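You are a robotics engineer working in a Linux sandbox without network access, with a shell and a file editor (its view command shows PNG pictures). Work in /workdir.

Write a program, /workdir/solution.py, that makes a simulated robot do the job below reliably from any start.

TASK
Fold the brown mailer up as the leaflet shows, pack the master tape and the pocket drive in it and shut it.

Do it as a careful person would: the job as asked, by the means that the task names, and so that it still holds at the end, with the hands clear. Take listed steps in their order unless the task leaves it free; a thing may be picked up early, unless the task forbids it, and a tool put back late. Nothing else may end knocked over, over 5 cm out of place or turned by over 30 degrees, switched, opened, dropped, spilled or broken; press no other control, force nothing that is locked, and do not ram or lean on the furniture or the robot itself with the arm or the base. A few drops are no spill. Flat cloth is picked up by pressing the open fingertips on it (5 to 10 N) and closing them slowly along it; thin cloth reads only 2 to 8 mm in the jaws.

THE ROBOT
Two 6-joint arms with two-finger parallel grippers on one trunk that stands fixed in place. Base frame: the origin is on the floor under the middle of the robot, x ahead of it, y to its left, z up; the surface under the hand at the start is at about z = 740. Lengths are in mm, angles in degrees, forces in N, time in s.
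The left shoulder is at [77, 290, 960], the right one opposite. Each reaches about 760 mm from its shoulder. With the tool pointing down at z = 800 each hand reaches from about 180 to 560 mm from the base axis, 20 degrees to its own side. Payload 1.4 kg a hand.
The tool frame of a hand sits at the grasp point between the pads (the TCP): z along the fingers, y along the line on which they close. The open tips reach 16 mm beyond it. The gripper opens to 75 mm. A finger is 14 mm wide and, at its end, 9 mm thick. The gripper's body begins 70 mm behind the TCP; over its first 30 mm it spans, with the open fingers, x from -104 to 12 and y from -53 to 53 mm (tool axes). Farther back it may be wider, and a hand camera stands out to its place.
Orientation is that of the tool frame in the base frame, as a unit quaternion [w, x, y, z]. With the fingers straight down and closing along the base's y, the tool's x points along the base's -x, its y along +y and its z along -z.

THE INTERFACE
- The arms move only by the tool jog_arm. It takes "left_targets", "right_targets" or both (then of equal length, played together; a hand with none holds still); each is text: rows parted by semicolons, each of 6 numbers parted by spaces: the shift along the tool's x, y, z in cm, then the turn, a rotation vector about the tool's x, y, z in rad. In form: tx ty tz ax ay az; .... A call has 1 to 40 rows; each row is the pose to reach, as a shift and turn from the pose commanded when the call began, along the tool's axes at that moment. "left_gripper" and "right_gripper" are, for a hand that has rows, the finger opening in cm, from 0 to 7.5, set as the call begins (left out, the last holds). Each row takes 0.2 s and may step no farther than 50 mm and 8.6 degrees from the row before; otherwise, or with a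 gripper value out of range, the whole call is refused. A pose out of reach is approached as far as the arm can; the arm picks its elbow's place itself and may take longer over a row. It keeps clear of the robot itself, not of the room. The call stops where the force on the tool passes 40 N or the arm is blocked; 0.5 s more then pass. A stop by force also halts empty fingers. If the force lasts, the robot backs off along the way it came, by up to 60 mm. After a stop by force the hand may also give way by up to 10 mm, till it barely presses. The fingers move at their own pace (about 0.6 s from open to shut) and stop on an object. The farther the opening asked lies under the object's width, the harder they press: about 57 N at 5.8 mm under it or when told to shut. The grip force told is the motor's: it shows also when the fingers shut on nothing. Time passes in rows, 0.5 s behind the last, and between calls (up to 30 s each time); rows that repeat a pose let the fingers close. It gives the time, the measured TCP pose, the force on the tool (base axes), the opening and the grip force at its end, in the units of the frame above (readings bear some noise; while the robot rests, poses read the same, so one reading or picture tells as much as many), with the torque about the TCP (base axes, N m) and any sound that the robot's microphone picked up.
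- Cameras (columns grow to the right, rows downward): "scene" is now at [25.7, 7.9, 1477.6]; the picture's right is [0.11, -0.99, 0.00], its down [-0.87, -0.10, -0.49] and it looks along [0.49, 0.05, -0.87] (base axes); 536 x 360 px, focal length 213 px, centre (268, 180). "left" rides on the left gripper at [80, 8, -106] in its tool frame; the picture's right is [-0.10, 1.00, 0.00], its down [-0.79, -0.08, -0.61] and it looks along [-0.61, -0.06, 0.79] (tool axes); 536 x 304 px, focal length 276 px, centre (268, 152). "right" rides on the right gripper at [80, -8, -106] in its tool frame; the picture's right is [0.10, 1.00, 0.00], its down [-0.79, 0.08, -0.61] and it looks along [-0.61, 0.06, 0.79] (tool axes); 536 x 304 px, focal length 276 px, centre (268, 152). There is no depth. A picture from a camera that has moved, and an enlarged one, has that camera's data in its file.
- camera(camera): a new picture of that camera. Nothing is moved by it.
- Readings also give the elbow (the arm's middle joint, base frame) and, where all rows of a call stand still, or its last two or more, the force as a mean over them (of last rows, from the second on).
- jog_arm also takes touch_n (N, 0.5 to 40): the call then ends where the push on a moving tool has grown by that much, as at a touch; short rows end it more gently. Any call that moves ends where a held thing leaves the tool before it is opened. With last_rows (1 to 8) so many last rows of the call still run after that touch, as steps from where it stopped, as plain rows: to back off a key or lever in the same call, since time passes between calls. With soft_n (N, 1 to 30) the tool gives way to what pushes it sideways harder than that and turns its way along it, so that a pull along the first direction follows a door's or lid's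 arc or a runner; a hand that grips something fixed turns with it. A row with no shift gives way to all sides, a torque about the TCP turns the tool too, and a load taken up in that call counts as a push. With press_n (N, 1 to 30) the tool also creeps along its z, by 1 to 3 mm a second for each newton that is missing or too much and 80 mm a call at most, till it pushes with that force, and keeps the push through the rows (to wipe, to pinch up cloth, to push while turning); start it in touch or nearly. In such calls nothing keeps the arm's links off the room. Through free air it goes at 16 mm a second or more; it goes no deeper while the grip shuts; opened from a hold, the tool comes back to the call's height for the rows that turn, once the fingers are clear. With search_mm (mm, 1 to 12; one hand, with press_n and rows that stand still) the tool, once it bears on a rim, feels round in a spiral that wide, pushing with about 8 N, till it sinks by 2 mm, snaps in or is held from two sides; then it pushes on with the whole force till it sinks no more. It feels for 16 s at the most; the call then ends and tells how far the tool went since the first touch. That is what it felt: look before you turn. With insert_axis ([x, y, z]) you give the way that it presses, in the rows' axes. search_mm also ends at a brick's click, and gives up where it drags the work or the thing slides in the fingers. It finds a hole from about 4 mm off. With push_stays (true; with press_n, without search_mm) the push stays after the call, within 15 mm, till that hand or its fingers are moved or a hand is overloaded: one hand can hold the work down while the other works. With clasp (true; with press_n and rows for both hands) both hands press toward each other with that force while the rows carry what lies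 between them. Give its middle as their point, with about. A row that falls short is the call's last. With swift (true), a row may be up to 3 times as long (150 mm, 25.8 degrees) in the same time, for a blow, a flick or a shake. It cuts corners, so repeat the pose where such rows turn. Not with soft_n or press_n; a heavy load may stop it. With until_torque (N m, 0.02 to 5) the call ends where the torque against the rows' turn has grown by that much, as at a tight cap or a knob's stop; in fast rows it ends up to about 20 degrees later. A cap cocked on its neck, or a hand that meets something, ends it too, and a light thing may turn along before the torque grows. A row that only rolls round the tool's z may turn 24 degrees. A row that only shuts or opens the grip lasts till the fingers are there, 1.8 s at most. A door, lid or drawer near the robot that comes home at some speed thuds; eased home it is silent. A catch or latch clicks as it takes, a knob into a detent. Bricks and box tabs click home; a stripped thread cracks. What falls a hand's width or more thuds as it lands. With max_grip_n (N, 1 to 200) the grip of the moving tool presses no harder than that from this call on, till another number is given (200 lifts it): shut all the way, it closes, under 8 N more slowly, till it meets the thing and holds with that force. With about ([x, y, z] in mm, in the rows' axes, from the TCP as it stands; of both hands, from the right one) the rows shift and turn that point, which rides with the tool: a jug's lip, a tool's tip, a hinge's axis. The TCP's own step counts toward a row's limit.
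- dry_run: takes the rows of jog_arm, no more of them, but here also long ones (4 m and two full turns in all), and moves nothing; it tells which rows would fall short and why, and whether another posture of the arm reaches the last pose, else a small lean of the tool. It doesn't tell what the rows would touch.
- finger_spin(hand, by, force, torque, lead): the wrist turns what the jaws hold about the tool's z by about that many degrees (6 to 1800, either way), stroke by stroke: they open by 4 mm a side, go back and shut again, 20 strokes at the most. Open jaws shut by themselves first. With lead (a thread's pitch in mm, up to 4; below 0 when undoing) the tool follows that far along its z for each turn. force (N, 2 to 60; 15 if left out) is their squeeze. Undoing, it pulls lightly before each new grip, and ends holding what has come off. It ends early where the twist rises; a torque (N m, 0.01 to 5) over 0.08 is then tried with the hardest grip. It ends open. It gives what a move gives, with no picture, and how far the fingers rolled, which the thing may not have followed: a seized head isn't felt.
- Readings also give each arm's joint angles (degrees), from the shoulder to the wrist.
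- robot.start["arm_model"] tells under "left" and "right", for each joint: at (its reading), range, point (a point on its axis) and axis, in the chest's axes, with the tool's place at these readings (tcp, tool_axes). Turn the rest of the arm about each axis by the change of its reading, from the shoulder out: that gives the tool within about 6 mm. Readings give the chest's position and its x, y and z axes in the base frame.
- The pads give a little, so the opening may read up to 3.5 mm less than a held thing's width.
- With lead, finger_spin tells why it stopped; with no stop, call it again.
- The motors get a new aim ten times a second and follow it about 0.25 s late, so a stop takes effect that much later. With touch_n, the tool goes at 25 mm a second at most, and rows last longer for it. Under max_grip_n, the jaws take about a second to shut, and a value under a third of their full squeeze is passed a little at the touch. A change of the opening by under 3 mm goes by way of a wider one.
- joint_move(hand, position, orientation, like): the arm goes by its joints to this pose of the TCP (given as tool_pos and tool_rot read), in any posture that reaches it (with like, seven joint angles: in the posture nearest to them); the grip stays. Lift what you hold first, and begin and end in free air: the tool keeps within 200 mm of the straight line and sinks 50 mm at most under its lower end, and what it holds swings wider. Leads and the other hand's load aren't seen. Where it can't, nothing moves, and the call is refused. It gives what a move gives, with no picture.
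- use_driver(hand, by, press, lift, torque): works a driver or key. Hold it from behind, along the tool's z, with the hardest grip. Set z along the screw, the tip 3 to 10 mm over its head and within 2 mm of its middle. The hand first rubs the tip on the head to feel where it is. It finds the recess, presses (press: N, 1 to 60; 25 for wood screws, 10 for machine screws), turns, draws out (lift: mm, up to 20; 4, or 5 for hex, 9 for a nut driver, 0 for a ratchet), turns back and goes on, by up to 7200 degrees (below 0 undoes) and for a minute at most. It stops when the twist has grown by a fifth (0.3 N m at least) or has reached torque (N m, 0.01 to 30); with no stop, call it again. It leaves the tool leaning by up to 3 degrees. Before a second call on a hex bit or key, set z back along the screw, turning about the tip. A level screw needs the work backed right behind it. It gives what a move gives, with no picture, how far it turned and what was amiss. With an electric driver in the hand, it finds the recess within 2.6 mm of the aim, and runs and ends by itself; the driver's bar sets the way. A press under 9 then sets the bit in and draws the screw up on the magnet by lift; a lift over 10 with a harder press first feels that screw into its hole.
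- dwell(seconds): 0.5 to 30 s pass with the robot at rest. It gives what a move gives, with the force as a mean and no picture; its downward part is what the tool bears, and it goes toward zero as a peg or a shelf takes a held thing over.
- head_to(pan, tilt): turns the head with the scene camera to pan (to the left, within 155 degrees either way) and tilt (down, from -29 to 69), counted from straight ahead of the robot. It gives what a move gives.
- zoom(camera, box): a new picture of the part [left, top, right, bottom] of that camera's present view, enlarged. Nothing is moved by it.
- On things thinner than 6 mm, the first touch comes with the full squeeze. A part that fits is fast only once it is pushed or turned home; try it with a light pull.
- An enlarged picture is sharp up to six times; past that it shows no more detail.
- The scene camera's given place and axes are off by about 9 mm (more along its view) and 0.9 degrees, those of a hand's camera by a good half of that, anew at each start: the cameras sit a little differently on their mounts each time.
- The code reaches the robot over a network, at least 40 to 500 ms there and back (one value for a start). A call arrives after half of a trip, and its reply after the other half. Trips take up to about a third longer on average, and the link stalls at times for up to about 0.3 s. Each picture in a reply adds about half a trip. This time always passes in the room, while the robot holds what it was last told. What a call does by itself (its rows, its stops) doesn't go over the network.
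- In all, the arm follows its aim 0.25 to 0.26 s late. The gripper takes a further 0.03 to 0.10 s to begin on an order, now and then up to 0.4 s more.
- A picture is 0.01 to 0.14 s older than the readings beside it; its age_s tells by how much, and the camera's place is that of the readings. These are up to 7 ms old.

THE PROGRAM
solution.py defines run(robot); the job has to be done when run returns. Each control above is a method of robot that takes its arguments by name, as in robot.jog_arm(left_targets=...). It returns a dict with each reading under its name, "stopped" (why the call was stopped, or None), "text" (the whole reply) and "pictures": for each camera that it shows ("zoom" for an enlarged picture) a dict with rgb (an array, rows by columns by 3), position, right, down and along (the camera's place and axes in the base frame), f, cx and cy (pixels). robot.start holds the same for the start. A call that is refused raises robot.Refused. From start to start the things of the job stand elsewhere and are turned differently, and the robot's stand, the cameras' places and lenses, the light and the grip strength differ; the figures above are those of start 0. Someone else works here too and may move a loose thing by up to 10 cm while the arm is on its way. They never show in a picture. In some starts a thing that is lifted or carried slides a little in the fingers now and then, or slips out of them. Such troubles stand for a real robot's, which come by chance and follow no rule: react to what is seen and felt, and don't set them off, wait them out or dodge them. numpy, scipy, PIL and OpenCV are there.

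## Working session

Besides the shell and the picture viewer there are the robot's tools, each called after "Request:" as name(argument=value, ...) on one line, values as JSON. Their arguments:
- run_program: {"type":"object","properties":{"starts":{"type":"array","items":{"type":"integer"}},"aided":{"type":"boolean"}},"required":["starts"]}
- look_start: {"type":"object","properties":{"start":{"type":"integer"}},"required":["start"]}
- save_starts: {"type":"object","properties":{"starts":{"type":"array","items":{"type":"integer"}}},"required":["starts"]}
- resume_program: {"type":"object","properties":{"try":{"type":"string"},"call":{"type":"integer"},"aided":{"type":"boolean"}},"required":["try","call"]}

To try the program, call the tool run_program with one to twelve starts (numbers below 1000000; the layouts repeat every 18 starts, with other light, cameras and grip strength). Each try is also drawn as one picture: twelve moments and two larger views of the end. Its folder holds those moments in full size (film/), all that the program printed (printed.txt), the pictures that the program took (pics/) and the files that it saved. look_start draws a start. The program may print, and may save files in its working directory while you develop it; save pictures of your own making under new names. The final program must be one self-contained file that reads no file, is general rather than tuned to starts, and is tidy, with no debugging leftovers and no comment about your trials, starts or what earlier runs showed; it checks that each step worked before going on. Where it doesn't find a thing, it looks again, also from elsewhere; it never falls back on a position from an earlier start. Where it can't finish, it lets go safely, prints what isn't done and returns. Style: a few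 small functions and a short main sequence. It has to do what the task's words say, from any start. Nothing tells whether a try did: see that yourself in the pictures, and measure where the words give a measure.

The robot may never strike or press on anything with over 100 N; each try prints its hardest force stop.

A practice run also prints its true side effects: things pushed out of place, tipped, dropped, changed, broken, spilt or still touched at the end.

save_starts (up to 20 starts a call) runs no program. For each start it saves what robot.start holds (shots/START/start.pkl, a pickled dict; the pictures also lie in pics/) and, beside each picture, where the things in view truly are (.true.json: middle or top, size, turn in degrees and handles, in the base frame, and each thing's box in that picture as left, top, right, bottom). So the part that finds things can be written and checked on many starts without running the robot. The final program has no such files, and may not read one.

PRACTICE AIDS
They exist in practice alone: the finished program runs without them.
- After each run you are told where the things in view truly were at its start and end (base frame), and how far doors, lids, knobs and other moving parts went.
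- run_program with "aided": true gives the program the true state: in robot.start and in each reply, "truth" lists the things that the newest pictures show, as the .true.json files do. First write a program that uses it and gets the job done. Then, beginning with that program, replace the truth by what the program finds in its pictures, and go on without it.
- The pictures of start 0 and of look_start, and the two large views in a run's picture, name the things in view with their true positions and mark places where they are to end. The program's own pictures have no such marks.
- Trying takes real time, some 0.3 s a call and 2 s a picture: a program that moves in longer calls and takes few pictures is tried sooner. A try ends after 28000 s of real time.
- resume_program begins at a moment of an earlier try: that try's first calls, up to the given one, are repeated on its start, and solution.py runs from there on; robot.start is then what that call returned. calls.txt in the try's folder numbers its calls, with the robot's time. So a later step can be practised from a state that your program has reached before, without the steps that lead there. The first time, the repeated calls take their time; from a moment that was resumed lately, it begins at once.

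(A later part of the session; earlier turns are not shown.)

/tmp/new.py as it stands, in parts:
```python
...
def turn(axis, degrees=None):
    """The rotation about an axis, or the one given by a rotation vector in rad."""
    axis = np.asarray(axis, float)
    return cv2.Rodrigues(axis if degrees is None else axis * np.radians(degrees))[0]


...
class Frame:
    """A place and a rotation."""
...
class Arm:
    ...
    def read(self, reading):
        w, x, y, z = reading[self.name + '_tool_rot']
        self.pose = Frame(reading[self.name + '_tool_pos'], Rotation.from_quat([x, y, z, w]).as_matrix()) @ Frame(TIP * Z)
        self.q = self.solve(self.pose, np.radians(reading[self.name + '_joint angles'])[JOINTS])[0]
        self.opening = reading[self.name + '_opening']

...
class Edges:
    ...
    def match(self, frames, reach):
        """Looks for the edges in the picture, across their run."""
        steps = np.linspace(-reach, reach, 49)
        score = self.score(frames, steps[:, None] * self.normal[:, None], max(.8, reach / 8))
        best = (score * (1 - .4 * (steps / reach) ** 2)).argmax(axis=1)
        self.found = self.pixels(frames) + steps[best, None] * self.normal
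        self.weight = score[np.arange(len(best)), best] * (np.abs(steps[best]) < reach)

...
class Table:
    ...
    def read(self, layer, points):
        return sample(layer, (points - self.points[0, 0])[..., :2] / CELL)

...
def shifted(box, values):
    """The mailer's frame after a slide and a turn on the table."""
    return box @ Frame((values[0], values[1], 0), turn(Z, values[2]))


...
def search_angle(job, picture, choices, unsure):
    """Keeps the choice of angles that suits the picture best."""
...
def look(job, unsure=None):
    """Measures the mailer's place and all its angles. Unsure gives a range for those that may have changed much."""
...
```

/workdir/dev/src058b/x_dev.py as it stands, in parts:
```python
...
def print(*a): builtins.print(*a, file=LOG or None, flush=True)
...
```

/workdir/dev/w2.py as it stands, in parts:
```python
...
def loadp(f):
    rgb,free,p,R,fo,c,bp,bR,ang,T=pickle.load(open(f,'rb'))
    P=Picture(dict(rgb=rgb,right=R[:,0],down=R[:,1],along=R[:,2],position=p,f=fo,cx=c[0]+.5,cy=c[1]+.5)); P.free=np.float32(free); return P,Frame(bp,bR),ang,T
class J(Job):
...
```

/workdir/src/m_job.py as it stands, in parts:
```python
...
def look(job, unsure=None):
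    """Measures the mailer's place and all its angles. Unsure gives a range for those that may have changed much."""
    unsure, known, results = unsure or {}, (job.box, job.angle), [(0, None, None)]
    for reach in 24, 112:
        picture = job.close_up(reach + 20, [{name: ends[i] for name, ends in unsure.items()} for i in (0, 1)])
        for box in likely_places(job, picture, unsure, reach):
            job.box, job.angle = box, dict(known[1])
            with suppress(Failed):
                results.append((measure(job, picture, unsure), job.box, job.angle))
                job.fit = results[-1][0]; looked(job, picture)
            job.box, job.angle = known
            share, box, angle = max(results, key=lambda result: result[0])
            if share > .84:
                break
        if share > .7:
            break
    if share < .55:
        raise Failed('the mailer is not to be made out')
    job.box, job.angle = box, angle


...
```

```bash
cd /workdir; cat dev/w2.py; for d in runs/060_start*; do awk '/^opened/{f=1; n=0} f&&/^look/{print; } f&&!/^look|^opened|^  /{f=0}' $d/log.txt | sed -E 's/ (lfe|lbe|rfe|rbe|row|rwt|riw|low|lwt|liw|llw|rlw|fw)=[^ ]*//g; s/box.*tilt//' | sed "s/^/${d##*t} /"; done; ls runs/060_start*/side*.pkl | wc -l; ls runs/059_start*/side*.pkl | wc -l
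```

```text
import sys,pickle,glob,re,time,json
exec(open(sys.argv[1]).read()); cv2.setNumThreads(1)
def loadp(f):
    rgb,free,p,R,fo,c,bp,bR,ang,T=pickle.load(open(f,'rb'))
    P=Picture(dict(rgb=rgb,right=R[:,0],down=R[:,1],along=R[:,2],position=p,f=fo,cx=c[0]+.5,cy=c[1]+.5)); P.free=np.float32(free); return P,Frame(bp,bR),ang,T
class J(Job):
    def __init__(s,P,box,ang): s.P,s.box,s.angle=P,box,dict(ang)
    def close_up(s,*a): return s.P
if __name__=='__main__' and len(sys.argv)>2:
  ims=[]
  for f in sys.argv[2:]:
    P,box,ang,T=loadp(f); j=J(P,box,{**ang,'lid':T['lid']['now']}); fr=P.seen(j.panels()); im=np.uint8(P.rgb[...,::-1]*(.8+.2*P.free[...,None]))
    im=cv2.resize(im[30:230,150:400],None,fx=2,fy=2,interpolation=cv2.INTER_CUBIC)
    for u,v in Edges(P,fr).pixels(fr)[::2]:
        if 150<u<399 and 30<v<229: im[int(round(2*(v-30)+.5)),int(round(2*(u-150)+.5))]=(0,255,0)
    ims.append(im)
  cv2.imwrite('pics/s.png',np.vstack([np.hstack(ims[i:i+3]) for i in range(0,len(ims),3)]))
199 look      #416 fit 0.88  0 bw=83(82?) tf=71(74?)
203 look      #388 fit 0.78  0 bw=85(91?) l=39(29?) tf=69(68)
203 look      #388 fit 0.78  0 bw=83(91?) l=42(29?) tf=68(68)
203 look      #388 fit 0.85  0 bw=88(91?) l=34(29?) tf=69(68)
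203 look      #405 fit 0.89  0 bw=81(82?) tf=72(69?)
203 look      #453 fit 0.80  0 bw=84(82?) l=9(-5?) tf=59(69)
203 look      #453 fit 0.59  0 bw=84(82?) l=51(-5?) tf=59(69)
203 look      #453 fit 0.69  0 bw=81(82?) l=80(-5?) tf=61(69)
203 look      #501 fit 0.77  0 bw=84(82?) l=48(-5?) tf=63(69?)
203 look      #501 fit 0.54  0 bw=84(82?) l=48(-5?) tf=64(69?)
203 look      #501 fit 0.63  0 bw=85(82?) l=7(-5?) tf=64(69?)
204 look      #415 fit 0.85  0 bw=84(82?) l=7(-6?) tf=66(72?)
204 look      #463 fit 0.82  0 bw=91(91?) l=40(39?) tf=54(60)
204 look      #463 fit 0.77  0 bw=83(91?) l=53(39?) tf=51(60)
204 look      #463 fit 0.75  0 bw=91(91?) l=56(39?) tf=49(60)
204 look      #480 fit 0.77  0 bw=85(82?) l=9(-5?) tf=60(72?)
204 look      #480 fit 0.88  0 bw=80(82?) tf=66(72?)
204 look      #528 fit 0.86  0 bw=84(83?) l=26(28?) tf=61(60)
204 look      #545 fit 0.83  0 bw=84(83?) l=24(25?) tf=61(60)
204 look      #545 fit 0.83  0 bw=82(83?) l=26(25?) tf=60(60)
204 look      #545 fit 0.69  0 bw=83(83?) l=24(25?) tf=61(60)
206 look      #389 fit 0.88  0 bw=81(83?) tf=69(68?)
206 look      #436 fit 0.84  0 bw=85(91?) l=57(47?) tf=59(66?)
206 look      #436 fit 0.87  0 bw=92(91?) l=61(47?) tf=59(66?)
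206 look      #453 fit 0.84  0 bw=84(91?) l=62(50?) tf=67(68?)
206 look      #470 fit 0.95  0 bw=84(83?) tf=65(68?)
211 look      #417 fit 0.91  0 bw=82(82?) tf=73(72?)
211 look      #542 fit 0.92  0 bw=82(82?) l=13(11?) tf=63(69)
213 look      #450 fit 0.76  0 bw=83(82?) l=13(-4?) tf=74(72?)
213 look      #450 fit 0.51  0 bw=84(82?) l=47(-4?) tf=73(72?)
213 look      #450 fit 0.71  0 bw=83(82?) l=32(-4?) tf=73(72?)
215 look      #385 fit 0.81  0 bw=84(82?) l=9(-5?) tf=71(73?)
215 look      #385 fit 0.74  0 bw=83(82?) l=34(-5?) tf=70(73?)
215 look      #385 fit 0.68  0 bw=83(82?) l=51(-5?) tf=70(73?)
215 look      #433 fit 0.76  0 bw=84(82?) l=8(-6?) tf=60(72?)
215 look      #433 fit 0.70  0 bw=87(82?) tf=54(72?)
215 look      #433 fit 0.66  0 bw=85(82?) tf=59(72?)
215 look      #481 fit 0.75  0 bw=84(82?) l=9(-6?) tf=63(73?)
215 look      #481 fit 0.59  0 bw=84(82?) l=25(-6?) tf=64(73?)
215 look      #481 fit 0.63  0 bw=83(82?) l=82(-6?) tf=67(73?)
215 look      #529 fit 0.71  0 bw=83(82?) l=9(-7?) tf=63(73?)
215 look      #529 fit 0.57  0 bw=84(82?) l=54(-7?) tf=63(73?)
215 look      #529 fit 0.57  0 bw=83(82?) l=83(-7?) tf=66(73?)
36
58
```

```bash
cd /workdir; cat src/a_core.py src/b_model.py src/c_see.py src/d_table.py src/m_job.py src/n_step.py src/o_*.py src/p_*.py | grep -vE '^\s*(report|say|saw|mark)\(' | sed 's/job.fit = results\[-1\]\[0\]; looked(job, picture)/pass/' > /tmp/new.py; python3 dev/final.py >/dev/null; cp solution.py /tmp/new.py; cp dev/final058.py solution.py
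cat > dev/w3.py <<'EOF'
exec(open('/workdir/dev/w2.py').read().split("if __name__")[0])
rng=np.random.default_rng(0)
if sys.argv[2]=='head':
  for d in sorted(glob.glob('runs/060_start*')):
    prev=''
    for l in open(d+'/log.txt'):
      m=re.match(r'look +#(\d+)',l)
      if m and (prev in('opened','tucked') or prev=='FAILED' and 'test' in pl):
        P,box,ang,T=loadp('%s/look%03d.pkl'%(d,int(m[1]))); t=T['brown mailer']
        if t['tilt']>3: continue
        off=re.search(r'err \[ *(\S+) +(\S+) *\]',next(x for x in open(d+'/log.txt') if x.startswith('look') )); 
        b=Frame([t['centre'][0]+float(off[1]),t['centre'][1]+float(off[2]),box.p[2]],turn(Z,t['yaw']))
        j=J(P,shifted(b,rng.uniform(-1,1,3)*(4,4,2)),{**ang,'back wall':84 if prev=='opened' else 91,'tuck flap':68 if prev=='opened' else 88})
        try: look(j,{'lid':(-12,96)})
        except Failed: print('not seen',end=' ')
        print(d[14:],m[1],prev,'bw %.0f l %.0f'%(j.angle['back wall'],j.angle['lid']),'true',round(T['back wall']['now']),round(T['lid']['now']),'old' in T['lid'],flush=True)
      if not l.startswith((' ','MARK')): prev=l.split()[0]; pl=l
else:
  for f in sorted(glob.glob('runs/059_start*/side*.pkl')+glob.glob('runs/060_start*/side*.pkl')):
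    P,box,ang,T=loadp(f); j=J(P,box,{**ang})
    search_angle(j,P,[{'back wall':w,'lid':l} for w in (83,91) for l in range(-12,97,4)],['tuck flap'])
    if abs(j.angle['back wall']+j.angle['lid']-T['back wall']['now']-T['lid']['now'])>6 or T['lid']['now']<25: print(f[5:],j.angle['back wall'],j.angle['lid'],'true',round(T['back wall']['now']),round(T['lid']['now']),flush=True)
EOF
(python3 dev/w3.py /tmp/new.py head > /tmp/o1 2>&1 &) ; python3 dev/w3.py /tmp/new.py side > /tmp/o2 2>&1; sleep 20; cat /tmp/o1 | paste - - | column -t -s$'\t'; cat /tmp/o2
```

```text
059_start1009/side448.pkl 83 96 true 84 3
059_start1009/side463.pkl 83 96 true 81 14
059_start1009/side478.pkl 83 16 true 81 19
059_start1013/side371.pkl 83 0 true 84 0
059_start1020/side511.pkl 83 0 true 82 0
059_start1021/side366.pkl 83 4 true 84 0
059_start1022/side411.pkl 83 0 true 82 1
059_start1023/side409.pkl 83 4 true 84 0
059_start1024/side371.pkl 83 0 true 84 0
059_start1025/side354.pkl 83 0 true 83 0
059_start1027/side397.pkl 83 96 true 84 0
059_start1027/side412.pkl 83 96 true 83 -1
059_start1027/side427.pkl 83 16 true 82 14
059_start1027/side442.pkl 83 16 true 82 18
059_start1028/side383.pkl 83 4 true 84 0
059_start1029/side468.pkl 83 96 true 82 0
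059_start1030/side426.pkl 83 0 true 82 0
060_start199/side401.pkl 91 20 true 91 20
060_start203/side503.pkl 83 -4 true 82 -5
060_start204/side400.pkl 91 48 true 91 41
060_start204/side448.pkl 91 56 true 91 50
060_start211/side577.pkl 83 92 true 83 86bash: column: command not found
```

```bash
sleep 45; cat /tmp/o1 | paste - - ; pgrep -f w3.py
```

```text
199 399 FAILED bw 91 l 19 true 91 22 True	199 416 opened bw 84 l -14 true 82 -13 True
199 446 tucked bw 92 l 88 true 91 91 True	200 388 tucked bw 91 l 91 true 91 92 True
201 537 tucked bw 91 l 91 true 91 91 True	203 371 FAILED bw 92 l 37 true 91 54 True
203 388 opened bw 88 l 69 true 91 29 True	203 405 opened bw 84 l -4 true 82 -2 True
203 435 tucked bw 92 l 56 true 91 52 True	203 453 opened bw 84 l -8 true 82 -5 True
203 483 tucked bw 92 l 50 true 91 48 True	203 501 opened bw 84 l -6 true 82 -5 True
204 397 FAILED bw 92 l 43 true 91 57 True	204 415 opened bw 83 l -8 true 82 -6 True
204 445 tucked bw 92 l 55 true 91 50 True	204 463 opened bw 91 l 58 true 91 39 True
204 480 opened bw 84 l -7 true 82 -5 True	204 510 tucked bw 92 l 55 true 91 48 True
204 528 opened bw 85 l 25 true 83 28 True	204 545 opened bw 86 l 20 true 83 25 True
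206 372 FAILED bw 90 l 28 true 91 32 True	206 389 opened bw 84 l -4 true 83 -3 True
206 419 tucked bw 93 l 54 true 91 52 True	206 436 opened bw 92 l 45 true 91 47 True
206 453 opened bw 92 l 49 true 91 50 True	206 470 opened bw 84 l 0 true 83 1 True
206 500 tucked bw 93 l 8 true 91 10 False	208 372 tucked bw 91 l 91 true 91 91 True
210 373 tucked bw 91 l 91 true 91 91 True	211 400 FAILED bw 93 l 41 true 91 59 True
211 417 opened bw 84 l -3 true 82 -1 True	211 447 tucked bw 91 l 11 true 91 11 False
211 524 tucked bw 93 l 51 true 91 49 True	211 542 opened bw 85 l 9 true 82 11 True
211 575 tucked bw 90 l 29 true 83 86 True	213 433 FAILED bw 93 l 40 true 91 57 True
213 450 opened bw 83 l -3 true 82 -4 True	Traceback (most recent call last):
  File "/workdir/dev/w3.py", line 14, in <module>	    try: look(j,{'lid':(-12,96)})
         ~~~~^^^^^^^^^^^^^^^^^^^^	  File "<string>", line 899, in look
  File "<string>", line 868, in likely_places	  File "<string>", line 468, in score
  File "<string>", line 421, in contrast	  File "<string>", line 421, in <genexpr>
  File "<string>", line 427, in sample	ValueError: cannot reshape array of size 0 into shape (0,newaxis,2)
```

```bash
cd /workdir; ls; ls src dev | head -120; wc -l src/* solution.py; cat /tmp/sub.py
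```

```text
dev
loc
pics
runs
shots
solution.py
src
start0
dev:
build.sh
e1.py
e10.py
e2.py
e3.py
e4.py
e5.py
e6.py
e7.py
e8.py
e9.py
ev.py
final.py
final058.py
kin.py
log.sh
m1.py
m10.py
m11.py
m12.py
m13.py
m14.py
m15.py
m16.py
m17.py
m18.py
m2.py
m3.py
m4.py
m5.py
m6.py
m7.py
m8.py
m9.py
mk.sh
model.py
mot.py
names.py
pk.py
room.py
seg.sh
sheet.py
src047
src053
src054
src055
src056
src057
src058
src058b
src058pre
src_v1
t1.py
t10.py
t2.py
t3.py
t4.py
t5.py
t6.py
t7.py
t8.py
t9.py
tb.py
top.py
true_poses.json
v.py
v1.py
v10.py
v11.py
v2.py
v3.py
v4.py
v5.py
v6.py
v7.py
v8.py
v9.py
vh.py
w1.py
w2.py
w3.py

src:
a_core.py
b_model.py
c_see.py
d_table.py
m_job.py
n_step.py
o_place.py
o_things.py
p_fold.py
p_lid.py
x_dev.py
z_main.py
   278 src/a_core.py
   100 src/b_model.py
   160 src/c_see.py
   118 src/d_table.py
   280 src/m_job.py
    74 src/n_step.py
    97 src/o_place.py
   211 src/o_things.py
   284 src/p_fold.py
   192 src/p_lid.py
   115 src/x_dev.py
    24 src/z_main.py
  1751 solution.py
  3684 total
import glob
def sub(a, b):
    hits = [f for f in glob.glob('/workdir/src/*.py') if 'x_dev' not in f and a in open(f).read()]
    assert len(hits) == 1, (hits, a)
    s = open(hits[0]).read(); assert s.count(a) == 1, a; open(hits[0], 'w').write(s.replace(a, b))
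```

```bash
cd /workdir; cat src/p_lid.py; cat dev/m18.py; cat dev/mk.sh
```

```text
TUCKED = 112  # bent so far, the tuck flap passes the front wall and keeps most of its spring


def behind_tuck(job, angle, gap=0, push=(0, 0, 0), radius=43, give=0):
    """The waypoint that lays the right hand's front finger on the outside of the tuck flap,
    when the lid gives way by so many degrees."""
    frame = panel_frames({**job.angle, 'tuck flap': angle, 'lid': job.angle['lid'] + give})['tuck flap']
    R = turn(X, job.angle['lid'] * (job.angle['lid'] > 12) + np.interp(angle, [40, TUCKED], [0, -30])) @ hand(1, 55, 0, 90)
    return by_finger(1, frame((18, 212 + radius, -gap - np.interp(angle, [0, 60], [6.5, 10]))), R, 54, frame.R @ push)


def fold_tuck(job):
    """Clamps the lid high up and pushes the tuck flap over."""
    grip_panel(job, -1, 'lid', (-58, 50, 116), hand(-1, 72, 1, 90), 14)
    report(job, 'clamp', 'bw l tf llw', -1)
    set_upright(job, -1, 14)
    report(job, 'clamp', 'bw l tf llw', -1)
    look(job, {'back wall': (70, 100)})
    start, holder = job.angle['tuck flap'], job.now(-1)
    first = behind_tuck(job, start, 18)[0]
    job.go(1, at(first(-85 * Z) - 70 * Y, first.R), at(first(-85 * Z), first.R), at(first.p, first.R), speed=200, grip=54)
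    for part in np.split(np.r_[start + np.arange(3), np.linspace(start + 10, TUCKED + 4, 12)], 3):
        way = [behind_tuck(job, a, push=np.interp(a - start, [0, 3, 40], [2, 7, 6]) * Z) for a in part]
        job.both({1: way, -1: [at(holder.p, holder.R, -14 * Z - push * Y) for _, push in way]}, speed=45)
        report(job, 'tuck %d' % part[-1], 'bw l tf', 1, -1)
    job.hands.dwell(5)
    last = behind_tuck(job, 60, 15, radius=34)[0]
    job.go(1, behind_tuck(job, 95, radius=34), at(last.p, last.R), at(last(-60 * Z), last.R))
    report(job, 'rest', 'bw l tf', 1, -1)


def fold_wing(job, side):
    """Pushes a wing round with the front finger and pinches it flat against the lid."""
    name, R, opening = NAME[side] + ' lid wing', hand(side, 74, 0, 90), 52
    place_tray(job, side)
    grip_panel(job, -side, 'front wall', (-side * 22, -55, 49), turn(X, 4) @ hand(-side, 62, 0, 90), 16, 86)
    report(job, 'held', 'bw l tf llw rlw', -side)
    look(job)

    def behind(angle, gap=5, force=0):
        give = {'back wall': np.interp(force * cos(angle), [-2, 0, 2], [84, job.angle['back wall'], 91]),
                'lid': 1.6 * force * cos(angle)}
        frame = panel_frames({**job.angle, **give, name: angle})[name]
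        return by_finger(side, frame((side * 113, 152, -1.5 - gap)), R, opening, force * frame.R @ Z)
    start = job.angle[name]
    first = behind(start, 22)[0]
    job.go(side, at(first(-45 * Z) - 60 * Y + 15 * Z, R), at(first(-45 * Z), R), at(first.p, R), speed=200, grip=opening)
    for part in np.split(np.r_[start + np.arange(3), np.linspace(start + 10, 135, 12)], 3):
        job.go(side, *[behind(a, force=np.interp(a - start, [0, 3, 40], [1.5, 5, 4])) for a in part], speed=45)
        report(job, 'wing %d' % part[-1], 'bw l tf llw rlw', side, -side)
    job.go(side, at(job.now(side).p - 10 * Y, R), grip=30)
    job.hands.grip(side, 7.5)
    report(job, 'pinch', 'bw l tf llw rlw', side, -side)
    job.hands.dwell(5)
    job.go(side, behind(140), behind(110), behind(90), behind(80, 12), at(behind(80, 12)[0](-60 * Z), R), speed=60, grip=opening)
    job.angle['back wall'] = 84  # it has given way so far
    report(job, 'rest', 'bw l tf llw rlw', side, -side)


def lid_frame(job, angle):
    return panel_frames({**job.angle, 'lid': angle})['lid']


def straddle(job):
    """Pushes the tuck flap toward the lid's crease, and pinches it so against the wings."""
    first = behind_tuck(job, 58, 18, radius=40)[0]
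    way_in = [at(first(-70 * Z), first.R), at(first.p, first.R)]
    job.go(1, *way_in, speed=200, grip=54)
    for part, limit in zip(np.split(np.linspace(58, TUCKED - 2, 8), 2), (5.6, 7)):
        way = [behind_tuck(job, a, 0, np.interp(a, [56, 80], [0, 5.5]) * vec(0, -np.interp(a, [70, 105], [.6, 0]), 1),
                           np.interp(a, [58, 110], [40, 35]), np.interp(a, [58, 70, 110], [0, 4, 3])) for a in part]
        job.go(1, *way, speed=45)
        report(job, 'push %d' % (1 + (limit > 6)), 'bw l tf', 1)
        if np.linalg.norm(job.hands.arm[1].force()) > limit:
            job.go(1, *way_in[::-1])
            raise Failed('the tuck flap does not give way')
    job.gripping.add(1)
    job.hands.grip(1, 32, 10)
    report(job, 'straddle', 'bw l tf', 1)
    job.angle['lid'] += 4


def swing_lid(job):
    """Carries the lid round till the tuck flap's end is behind the front wall.
    Gives the point of the lid that the back finger lies on."""
    start = job.angle['lid']
    grasp = lid_frame(job, start).inverse() @ job.now(1)

    def on_lid(angle):
        """The force that shuts the lid and neither tips nor slides the mailer."""
        return lid_frame(job, angle).R @ vec(0, -min(7, 2.6 / np.tan(np.radians(max(angle, 1)))), 2.6)
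    job.go(1, at(job.now(1).p, job.now(1).R, on_lid(start) * (start > 12) - 7 * Z * (start <= 12)))
    report(job, 'free', 'bw l tf llw rlw', 1)
    for a, b in ((8, 24), (32, 48), (52, 58), (62, 70)):
        if b > start:
            job.go(1, *[(lid_frame(job, a) @ grasp, on_lid(a)) for a in np.linspace(max(a, start), b, 3)], speed=50)
        report(job, 'lid %d' % b, 'fw bw l tf llw rlw', 1)
    return grasp((0, -22, -4))


def tuck_in(job):
    """Swings the lid over, lets the tuck flap go behind the front wall and pushes the lid down."""
    place_tray(job)
    straddle(job)
    spot, opening = swing_lid(job), 48

    def press(angle, slant, force):
        R = turn(X, slant) @ hand(1, 50, 0, 90)
        return at(lid_frame(job, angle)(spot) + R @ (0, opening / 2 + 4, 4), R, (0, -.4, -force))
    job.go(1, at(job.now(1).p, job.now(1).R, (0, -.4, -4.5)))
    report(job, 'firm', 'fw bw l tf llw rlw', 1)
    job.gripping.remove(1)
    job.go(1, press(76, 25, 4.5), speed=40, grip=opening)
    report(job, 'open', 'fw bw l tf llw rlw', 1)
    job.go(1, press(80, 10, 4.5), press(86, -3, 6), press(92, -10, 11), speed=40)
    job.hands.dwell(6)
    report(job, 'home', 'fw bw l tf llw rlw', 1)
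    job.go(1, at(job.now(1).p, job.now(1).R), at(job.now(1).p + 70 * Z, job.now(1).R), speed=40)
    job.angle.update({'back wall': 91, 'tuck flap': 88})
    report(job, 'tucked', 'fw bw l tf llw rlw', 1)


def press_home(job):
    """Presses the lid down while the other hand sets the front wall upright, so that it holds the tuck flap fast."""
    top, front = hand(1, 45, 0, 90), hand(-1, 45, 20, 90)
    job.go(1, at((30, -22, 140), top), at((-12, -22, 88), top), speed=200, grip=0)
    job.go(1, *[at((-12, -22, 64), top, -force * Z) for force in (0, 3, 7, 12)], speed=40)
    job.go(-1, at((-65, -95, 95), front), at((-20, -78, 44), front), speed=200, grip=0)
    job.go(-1, at((-20, -63, 44), front, 4 * Y), speed=40)
    job.hands.dwell(8)
    report(job, 'upright', 'fw bw l tf llw rlw', 1, -1)
    job.go(-1, at((-20, -80, 44), front), at((-65, -95, 95), front))
    job.go(1, at(job.now(1).p, top), at(job.now(1).p + 70 * Z, top), speed=40)
    report(job, 'shut', 'fw bw l tf llw rlw', 1)


def close_up_lid(job):
    place_tray(job)
    attempt(job, 'fold the tuck flap', fold_tuck, lambda: job.angle['tuck flap'] > 20, {'tuck flap': (-20, 80)}, 3)
    job.angle['tuck flap'] = 62  # seen almost edge on, it can't be measured well
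    mark(job, 'tuck')
    for side in NAME:
        wing = NAME[side] + ' lid wing'
        attempt(job, 'fold the ' + wing, lambda job: fold_wing(job, side), lambda: job.angle[wing] > 84, {wing: (0, 120)}, 4)
    mark(job, 'wings')
    shut(job)


def reopen(job):
    """Pushes a lid that has sprung back half way upright again, by the tuck flap's edge."""
    R, start = hand(1, 55, 0, 90), job.angle['lid']

    def on_edge(angle, gap=0, force=0):
        frame = panel_frames({**job.angle, 'lid': angle, 'back wall': np.interp(angle, [10, start], [84, 91])})['tuck flap']
        edge = frame((-40, 267, 0)) - (gap + 11) * Y
        return at(edge + 14 * R @ Z, R, force * np.cross(edge - (0, 50, 62), X) / 130)
    hold(job, -1, (-78, -40), hand(-1, 62, 0, 90), (0, 0, -14), 66)
    report(job, 'ledge', 'bw l tf llw rlw', -1)
    first = on_edge(start, 16)[0]
    job.go(1, at(first(-80 * Z), R), at(first.p, R), speed=200, grip=0)
    for part in np.split(np.linspace(start, -40, 12), 4):
        job.go(1, *[on_edge(a, force=np.interp(start - a, [0, 80], [.5, 3])) for a in part], speed=60)
        report(job, 'open %d' % part[-1], 'bw l tf llw rlw', 1, -1)
    job.hands.dwell(6)
    job.go(1, on_edge(0), on_edge(20, 15), at(on_edge(20, 15)[0](-80 * Z), R))
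    job.angle['back wall'] = 84
    report(job, 'opened', 'bw l tf llw rlw', 1, -1)


def look_at_lid(job):
    """From the head a lid that is ajar looks much like a shut one, so the right hand looks at it from the side."""
    job.go(1, *[at((200, 0, 170), hand(1, 20, 0, 90))] * 3, speed=220, grip=75)
    picture = job.hand_picture(1)
    search_angle(job, picture, [{'back wall': wall, 'lid': lid} for wall in (83, 91) for lid in range(16, 97, 4)], ['tuck flap'])
    search_angle(job, picture, guesses('tuck flap', 40, 100), [])
    report(job, 'beside %d %d' % (job.angle['lid'], job.angle['tuck flap']), 'bw l tf', 1)
    make_way(job, 1)
    look_well(job)


def shut(job):
    """Does what the lid's angle calls for, till it is seen to be shut. It only stays low if the tuck flap is in."""
    for _ in range(8):
        step = press_home if job.angle['lid'] > 58 else reopen if job.angle['lid'] > 18 else tuck_in
        try_once(job, step, {'lid': (0, 96)})
        if job.angle['lid'] > 24:
            look_at_lid(job)
        if step is press_home and job.angle['back wall'] + job.angle['lid'] > 178 and job.angle['front wall'] > 84:
            return
    raise Failed('the lid does not stay shut')
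_report, ABORT = report, []
def report(job, tag, *a):
    _report(job, tag, *a)
    if tag in ABORT: ABORT.clear(); raise Failed('test')
_search = search_angle
def search_angle(job, picture, choices, unsure):
    _search(job, picture, choices, unsure)
    if unsure == ['tuck flap']: keep(job, picture, 'side')
def main(job):
    k = int(job.robot.start['left_tool_pos'][0] * 10) % 6
    if k < 3: ABORT.append('open')
    if k == 3: ABORT.append('lid 48')
    clear_space(job)
    place_blank(job)
    mark(job, 'placed')
    fold_walls(job)
    pack(job)
    mark(job, 'packed')
    close_up_lid(job)
    job.hands.dwell(10); look(job); report(job, 'end', 'fw bw l tf llw rlw'); shot(job, rad=110)
#!/bin/bash
# usage: dev/mk.sh main.py [RUN MARK]  (development build with truth helpers; STATE = the mark of that run)
cd /workdir; (cat src/a_core.py src/b_model.py src/c_see.py src/d_table.py dev/model.py src/m_job.py src/x_dev.py src/n_step.py src/o_*.py src/p_*.py
if [ -n "$2" ]; then python3 -c "
import pickle,glob,sys
f=sorted(glob.glob('runs/$2*/marks.pkl'))[-1]; s=pickle.load(open(f,'rb'))['$3']; print('STATE =',repr(s)); print('resume',f,s[1]['calls'][1],file=sys.stderr)"; else echo "STATE = None"; fi
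cat "$1") > solution.py
python3 dev/names.py
```

```bash
cd /workdir; cat src/m_job.py src/n_step.py src/z_main.py
```

```text
SHOULDER_PLATE = vec(20, 0, 850) + CUBE * (160, 400, 3)
HEAD_POSES = (0, 62), (0, 60), (8, 56), (-8, 66)


class Job:
    """The robot, and what it knows of the mailer."""

    def __init__(self, robot):
        self.robot = robot
        self.hands = Hands(robot)
        self.box = Frame((380, 0, 740), turn(Z, -90))  # the mailer's frame; till it is found, only a frame to move the hands in
        self.angle = dict.fromkeys(list(PANELS)[1:], 0.)
        self.items = {}  # the frame under the middle of each item
        self.table = None
        self.gripping = set()  # the hands that grip the mailer
        self.scene = None  # the latest whole picture of the scene camera
        self.scene_mount = Frame()  # from where that camera is told to sit to where it does
        self.views = {side: [] for side in NAME}  # the hands' views of the flat blank

    def go(self, side, *way, **options):
        return self.hands.move({side: way}, self.box, **options)

    def both(self, ways, **options):
        return self.hands.move(ways, self.box, **options)

    def now(self, side):
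        return self.box.inverse() @ self.hands.arm[side].true_pose()

    def scene_picture(self, around=None):
        """A picture of the whole scene, or one enlarged to show these points."""
        if around is None:
            picture = self.scene = Picture(self.hands.note(self.robot.camera(camera='scene'))['pictures']['scene'])
        else:
            pixels, size = self.scene.project(self.scene.camera.inverse()(around)), vec(536, 360)
            half = size * np.clip(((pixels.max(axis=0) - pixels.min(axis=0)) / size).max(), 1 / 6, 1) / 2
            middle = np.clip((pixels.max(axis=0) + pixels.min(axis=0)) / 2, half, size - half)
            reply = self.robot.zoom(camera='scene', box=np.r_[middle - half, middle + half].tolist())
            picture = Picture(self.hands.note(reply)['pictures']['zoom'])
        picture.camera = picture.camera @ self.scene_mount
        picture.block([SHOULDER_PLATE, *self.hands.arm[1].parts(), *self.hands.arm[-1].parts()])
        return picture

    def hand_picture(self, side):
        arm = self.hands.arm[side]
        picture = Picture(self.hands.note(self.robot.camera(camera=arm.name))['pictures'][arm.name])
        picture.camera = arm.true_pose() @ arm.pose.inverse() @ picture.camera @ arm.mount
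        picture.block(arm.fingers() + self.hands.arm[-side].parts())
        return picture

    def panels(self, box=None, angle=None):
        return [(box or self.box) @ frame for frame in panel_frames(angle or self.angle).values()]

    def close_up(self, margin=25, changes=({},)):
        """An enlarged picture of the mailer, wide enough for it with each of these changes of its angles."""
        points = np.concatenate([self.box(corners({**self.angle, **change})) for change in changes])
        return self.scene_picture((points[:, None] + CUBE * (margin, margin, 0)).reshape(-1, 3))


def shifted(box, values):
    """The mailer's frame after a slide and a turn on the table."""
    return box @ Frame((values[0], values[1], 0), turn(Z, values[2]))


def look_for_blank(job):
    """Finds the flat blank anywhere on the table, and gives the close-up of it."""
    job.box = find_blank(job.scene_picture(), job.box.p[2])
    picture = job.close_up()
    values, edges = fit(picture, lambda v: picture.seen(job.panels(shifted(job.box, v))), np.zeros(3), vec(20, 20, 5), (14, 8, 4, 2))
    job.box = shifted(job.box, values)
    if (edges.weight > .25).mean() < .4:
        raise Failed('the flat mailer is not to be seen')
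    return picture


VIEWS = [((40, -20, 130), 15, 0, 0), ((20, 0, 80), 35, 0, 0), ((40, -20, 90), 25, 0, 75),  # places and stances of a hand
         ((70, -60, 90), 0, 25, 30), ((90, -70, 80), 0, -12, -15)]


def view_blank(job, side):
    """Notes where a hand's camera truly is, by its picture of the flat blank."""
    arm, picture = job.hands.arm[side], job.hand_picture(side)
    frames = picture.seen(job.panels())
    try:
        values = vec(0, 0, 0, *aim_camera(picture, frames))
        values, edges = fit(picture, lambda v: [nudge(v) @ f for f in frames], values, vec(15, 15, 15, 5, 5, 5), (20, 14, 10, 6, 3, 2))
    except Failed:
        return
    told = arm.true_pose().inverse() @ picture.camera @ arm.mount.inverse()
    found = (edges.weight > .25)
    say('view', side, len(found), found.mean().round(2), values)
    if found.sum() > 70 and found.mean() > .55:
        seen = job.box.inverse() @ picture.camera @ nudge(values).inverse()
        job.views[side].append((picture, arm.q - FLEX * arm.trail(), told, seen))


def calibrate(job):
    """Finds the errors of both arms' joints and of all three cameras' mounts from the views of the blank."""
    apex = vec(4.7, 39.9, 0) * [(1, 1, 1), (1, -1, 1)]
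    tips = {}
    for side, views in job.views.items():
        if len(views) < 3:
            raise Failed('the %s hand does not see the mailer' % NAME[side])
        picture, _, told, _ = views[0]
        tips[side] = find_fingertips([view[0] for view in views], picture.project(told.inverse()(apex)))

    def misses(values):
        box, rows = shifted(Frame(values[3] * Z) @ job.box, values), []
        for side, own in zip(NAME, values[4:].reshape(2, -1)):
            offset, mount, shift = np.split(own, (6, 12))
            for picture, q, told, seen in job.views[side]:
                hand_by_eye = box @ seen @ (told @ nudge(mount)).inverse()
                gap = (Frame(shift) @ job.hands.arm[side].links(q + np.radians(offset))[0]).inverse() @ hand_by_eye
                rows += [gap.p, 3 * np.degrees(rotvec(gap.R))]
            rows += list(2 * (picture.project((told @ nudge(mount)).inverse()(apex)) - tips[side]))
        return np.concatenate(rows)

    values, spread = np.zeros(34), np.r_[15, 15, 1.5, 2, [.6, .5, .6, 3, 2, 2, 4, 4, 6, .35, .35, .35, 12, 12, 5] * 2]
    for tolerance in (30, 8, 3):
        values = adjust(misses, values, spread, tolerance, .6)
    say('calibrated', values, 'rms', np.sqrt(np.mean(misses(values) ** 2)).round(2))
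    for side, own in zip(NAME, values[4:].reshape(2, -1)):
        arm = job.hands.arm[side]
        arm.offset, arm.mount, arm.shift = np.radians(own[:6]), nudge(own[6:12]), own[12:]
        arm.aim = arm.true_pose()
    return shifted(Frame(values[3] * Z) @ job.box, values)


def learn_errors(job):
    """Shows the flat blank to both hands' cameras, and sets the arms and the scene camera right by it."""
    before = job.box
    stand = Frame(np.clip(job.box(MIDDLE), (320, -60, 0), (400, 110, 2000)), turn(Z, -90))
    job.views = {side: [] for side in NAME}
    for side in NAME:
        for point, *stance in VIEWS:
            job.hands.move({side: [at(vec(*point) * (side, 1, 1), hand(side, *stance))] * 3}, stand, speed=200, grip=75)
            view_blank(job, side)
        make_way(job, side)
    make_way(job, *NAME, high=True)
    picture = look_for_blank(job)
    if before.gap(job.box)[0] > 3:
        raise Failed('the flat mailer does not lie still')
    frames, true_box = picture.seen(job.panels()), calibrate(job)
    edges = Edges(picture, frames)
    edges.match(frames, 2)
    job.box = true_box
    frames = picture.seen(job.panels())
    values = np.zeros(6)
    for tolerance in (30, 5, 1):
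        values = adjust(lambda v: edges.misses([nudge(v) @ f for f in frames]), values, vec(7, 7, 10, .7, .7, .7), tolerance)
    job.scene_mount = job.scene_mount @ nudge(values).inverse()
    say('scene', values)


def round_lid(job, side, goal):
    """The way to a pose: over the top, if the lid stands in between."""
    now = job.now(side)
    low, high = np.minimum(now.p, goal.p), np.maximum(now.p, goal.p)
    between = job.angle['back wall'] > 30 and low[1] < 0 and high[1] > 90 and low[2] < 240
    return [at((*pose.p[:2], 245), pose.R) for pose in (now, goal) if between] + [at(goal.p, goal.R)]


def make_way(job, *sides, high=False):
    """Takes hands out of the scene camera's sight of the mailer, or high up, of the whole table."""
    stand = job.box.inverse() @ Frame((380, 0, job.box.p[2]), turn(Z, -90))
    point, stance = (vec(275, -30, 330), (0, 50, 15)) if high else (vec(270, -70, 190), (20, 0, 30))
    goals = {side: Frame(point * (side, 1, 1), hand(side, *stance)) for side in sides}
    job.both({side: round_lid(job, side, stand @ goal) for side, goal in goals.items()}, speed=220)
    job.hands.recover()


def survey(job):
    """Finds the blank, learns the errors of the arms and cameras, and maps the table."""
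    for pan, tilt in HEAD_POSES:
        job.hands.note(job.robot.head_to(pan=pan, tilt=tilt))
        try:
            make_way(job, *NAME, high=True)
            look_for_blank(job)
            make_way(job, *NAME)
            learn_errors(job)
            job.table = Table(job.scene_picture(), job.box)
            return
        except Failed as failure:
            print('Setback:', failure)
            report(job, 'FAILED %s' % failure)
            trouble = failure
    raise trouble


def family(names):
    """The numbers of these panels and of all that hang on them."""
    names = set(names)
    for name, panel in PANELS.items():
        if panel[0] in names:
            names.add(name)
    return [i for i, name in enumerate(PANELS) if name in names]


def likely_places(job, picture, unsure, reach):
    """Slides and turns the model on the table. Gives the three places
    where the panels whose angles are known suit the picture best."""
    slides = np.mgrid[-reach:reach + 1:4, -reach:reach + 1:4].reshape(2, -1).T
    tried, best = [], []
    for yaw in np.arange(-(reach // 8), reach // 8 + 1) * 3:
        frames = [picture.seen(job.panels(shifted(job.box, (*slide, yaw)))) for slide in ((0, 0), (1, 0), (0, 1))]
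        edges = Edges(picture, frames[0])
        edges.keep(~np.isin(edges.panel, family(unsure)))
        drift = np.stack([edges.pixels(f) - edges.pixels(frames[0]) for f in frames[1:]], axis=1)
        score = edges.score(frames[0], slides @ drift, 2.5).sum(axis=0)
        tried += [(score[i], *slides[i], yaw) for i in score.argsort()[-30:]]
    for _, *place in sorted(tried, reverse=True):
        if all(np.abs(np.subtract(place, other))[:2].max() > 4 for other in best):
            best.append(place)
    return [shifted(job.box, place) for place in best[:3]]


def guesses(name, low, high):
    """The angles to try for a crease. Those of a side flap go together: it is either latched, or has sprung back."""
    if 'outer' not in name:
        return [{name: angle} for angle in np.arange(low, high + 1, 2 if name == 'back wall' else 4)]
    shapes = [(outer, bend, bend) for outer in range(low, high + 1, 6) for bend in range(0, outer + 25, 8)]
    return [dict(zip(side_parts(1 if 'right' in name else -1), shape)) for shape in (*shapes, (90, 90, 90))]


def search_angle(job, picture, choices, unsure):
    """Keeps the choice of angles that suits the picture best."""
    def merit(choice):
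        frames = picture.seen(job.panels(angle={**job.angle, **choice}))
        edges = Edges(picture, frames)
        edges.keep(~np.isin(edges.panel, family(unsure)))
        return (edges.score(frames, np.linspace(-2, 2, 3)[:, None] * edges.normal[:, None], 1.2).max(axis=1) - .5).sum()
    job.angle.update(max(choices, key=merit))


def look(job, unsure=None):
    """Measures the mailer's place and all its angles. Unsure gives a range for those that may have changed much."""
    unsure, known, results = unsure or {}, (job.box, job.angle), [(0, None, None)]
    for reach in 24, 112:
        picture = job.close_up(reach + 20, [{name: ends[i] for name, ends in unsure.items()} for i in (0, 1)])
        for box in likely_places(job, picture, unsure, reach):
            job.box, job.angle = box, dict(known[1])
            with suppress(Failed):
                results.append((measure(job, picture, unsure), job.box, job.angle))
                job.fit = results[-1][0]; looked(job, picture)
            job.box, job.angle = known
            share, box, angle = max(results, key=lambda result: result[0])
            if share > .84:
                break
        if share > .7:
            break
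    if share < .55:
        raise Failed('the mailer is not to be made out')
    job.box, job.angle = box, angle


def look_well(job, unsure=None):
    """Looks at the mailer; if need be again, with the hands high up and the head turned."""
    for pan, tilt in HEAD_POSES[1:]:
        with suppress(Failed):
            return look(job, unsure)
        make_way(job, *NAME, high=True)
        job.hands.note(job.robot.head_to(pan=pan, tilt=tilt))
        job.scene_picture()
    look(job, unsure)


def measure(job, picture, unsure):
    """Fits the model to a picture, and gives the share of its edges that are found."""
    for i, (name, ends) in enumerate(unsure.items()):
        search_angle(job, picture, guesses(name, *ends), list(unsure)[i + 1:])
    names, start = list(job.angle), vec(*job.angle.values())

    def frames_for(values):
        return picture.seen(job.panels(shifted(job.box, values), dict(zip(names, start + values[3:]))))
    spread = np.r_[4, 4, 2, np.where(np.abs(start) > 3, 5., 1.5)]
    values, edges = fit(picture, frames_for, np.zeros(len(spread)), spread, (8, 5, 3))
    job.box, job.angle = shifted(job.box, values), dict(zip(names, start + values[3:]))
    job.angle['front wall'] = min(job.angle['front wall'], 90)  # it never rests leaning in
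    return (edges.weight > .25).mean()


def hold(job, side, point, R, push, height=5):
    """Presses shut fingertips on the card."""
    point = vec(*point, height)
    job.go(side, at(point + 85 * Z, R), at(point + 14 * Z, R), speed=220, grip=0)
    job.go(side, at(point - 4 * Z, R), speed=60)
    job.go(side, at(job.now(side).p, R, push))


def grip_panel(job, side, name, point, R, force, angle=91):
    """Grips a panel that stands about upright, sets its wall to an angle and presses the mailer on the table by it."""
    upright = Frame(point, R)
    now = panel_frames(job.angle)[name] @ panel_frames({'front wall': angle, 'back wall': angle})[name].inverse() @ upright
    rolled = R @ turn(rotvec(R.T @ now.R) * (.3, 1, 1))  # the arm can't follow the whole slant of the lid
    job.go(side, *round_lid(job, side, Frame(now(-95 * Z), rolled)), speed=220, grip=75 if name == 'lid' else 56)
    job.go(side, at(now.p, rolled), speed=100)
    job.gripping.add(side)
    if not 1 < job.hands.grip(side, 0) < 8:
        raise Failed('the fingers missed the ' + name)
    job.go(side, at(upright.p + (job.now(side).p - now.p) * (1, 0, 1), R, -force * Z / 2), speed=50)
    job.go(side, at(job.now(side).p, R, -force * Z))
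    job.angle[name.replace('lid', 'back wall')] = angle - 1


def set_upright(job, side, force, pulls=(2, 4, 4, 0)):
    """Draws the gripped lid forward. A back wall that leans out tips the mailer and lifts its ears."""
    holder = job.now(side)
    job.go(side, *[at(holder.p - 5 * Y, holder.R, (0, -pull, -force)) for pull in pulls])


def grip_front(job, side, x=48, out=30, force=16):
    grip_panel(job, side, 'front wall', (side * x, -51, 35), hand(side, out, -1, 90), force)


def lift_off(job, *sides, height=110):
    """Takes the load off the hands, lets go and draws them back along the fingers."""
    for side in job.gripping & set(sides):
        job.go(side, at(job.now(side).p, job.now(side).R))
        job.hands.grip(side, 45)
        job.gripping.remove(side)
        job.go(side, at(job.now(side)(-70 * Z), job.now(side).R), speed=150)
    now = {side: job.now(side) for side in sides}
    job.both({side: [at(pose.p, pose.R), at(pose(-max(0, height - pose.p[2]) * Z), pose.R)] for side, pose in now.items()}, speed=200)


def withdraw(job):
    """Lets go and takes both hands clear, even if a move is stopped on the way."""
    for _ in range(3):
        with suppress(Failed):
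            lift_off(job, *NAME)
            return make_way(job, *NAME)
    raise Failed('the hands are caught')


def try_once(job, step, unsure=None):
    """Runs a step as far as it goes, and looks at what it has done. Unsure names the angles that it changes, with their ranges."""
    try:
        step(job)
    except Failed as trouble:
        print('Setback:', trouble)
        report(job, 'FAILED %s' % trouble, '', 1, -1)
    withdraw(job)
    look_well(job, unsure)


def attempt(job, what, step, done, unsure=None, tries=5):
    """Repeats a step till a new picture shows that it has worked."""
    for _ in range(tries):
        if done():
            return
        try_once(job, step, unsure)
    if not done():
        raise Failed('could not ' + what)


def set_out(job):
    survey(job)
    look_well(job)
    clear_space(job)
    place_blank(job)


STEPS = {'lay the flat mailer ready': set_out, 'fold its walls': fold_walls,
         'pack the master tape and the pocket drive': pack, 'shut the lid': close_up_lid}


def run(robot):
    job, to_do = Job(robot), list(STEPS)
    try:
        while to_do:
            STEPS[to_do[0]](job)
            to_do.pop(0)
        print('The mailer is folded, packed and shut.')
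    except Exception as trouble:
        with suppress(Exception):
            withdraw(job)
        print('Stopped: %s. Not done: %s.' % (trouble, '; '.join(to_do)))
```

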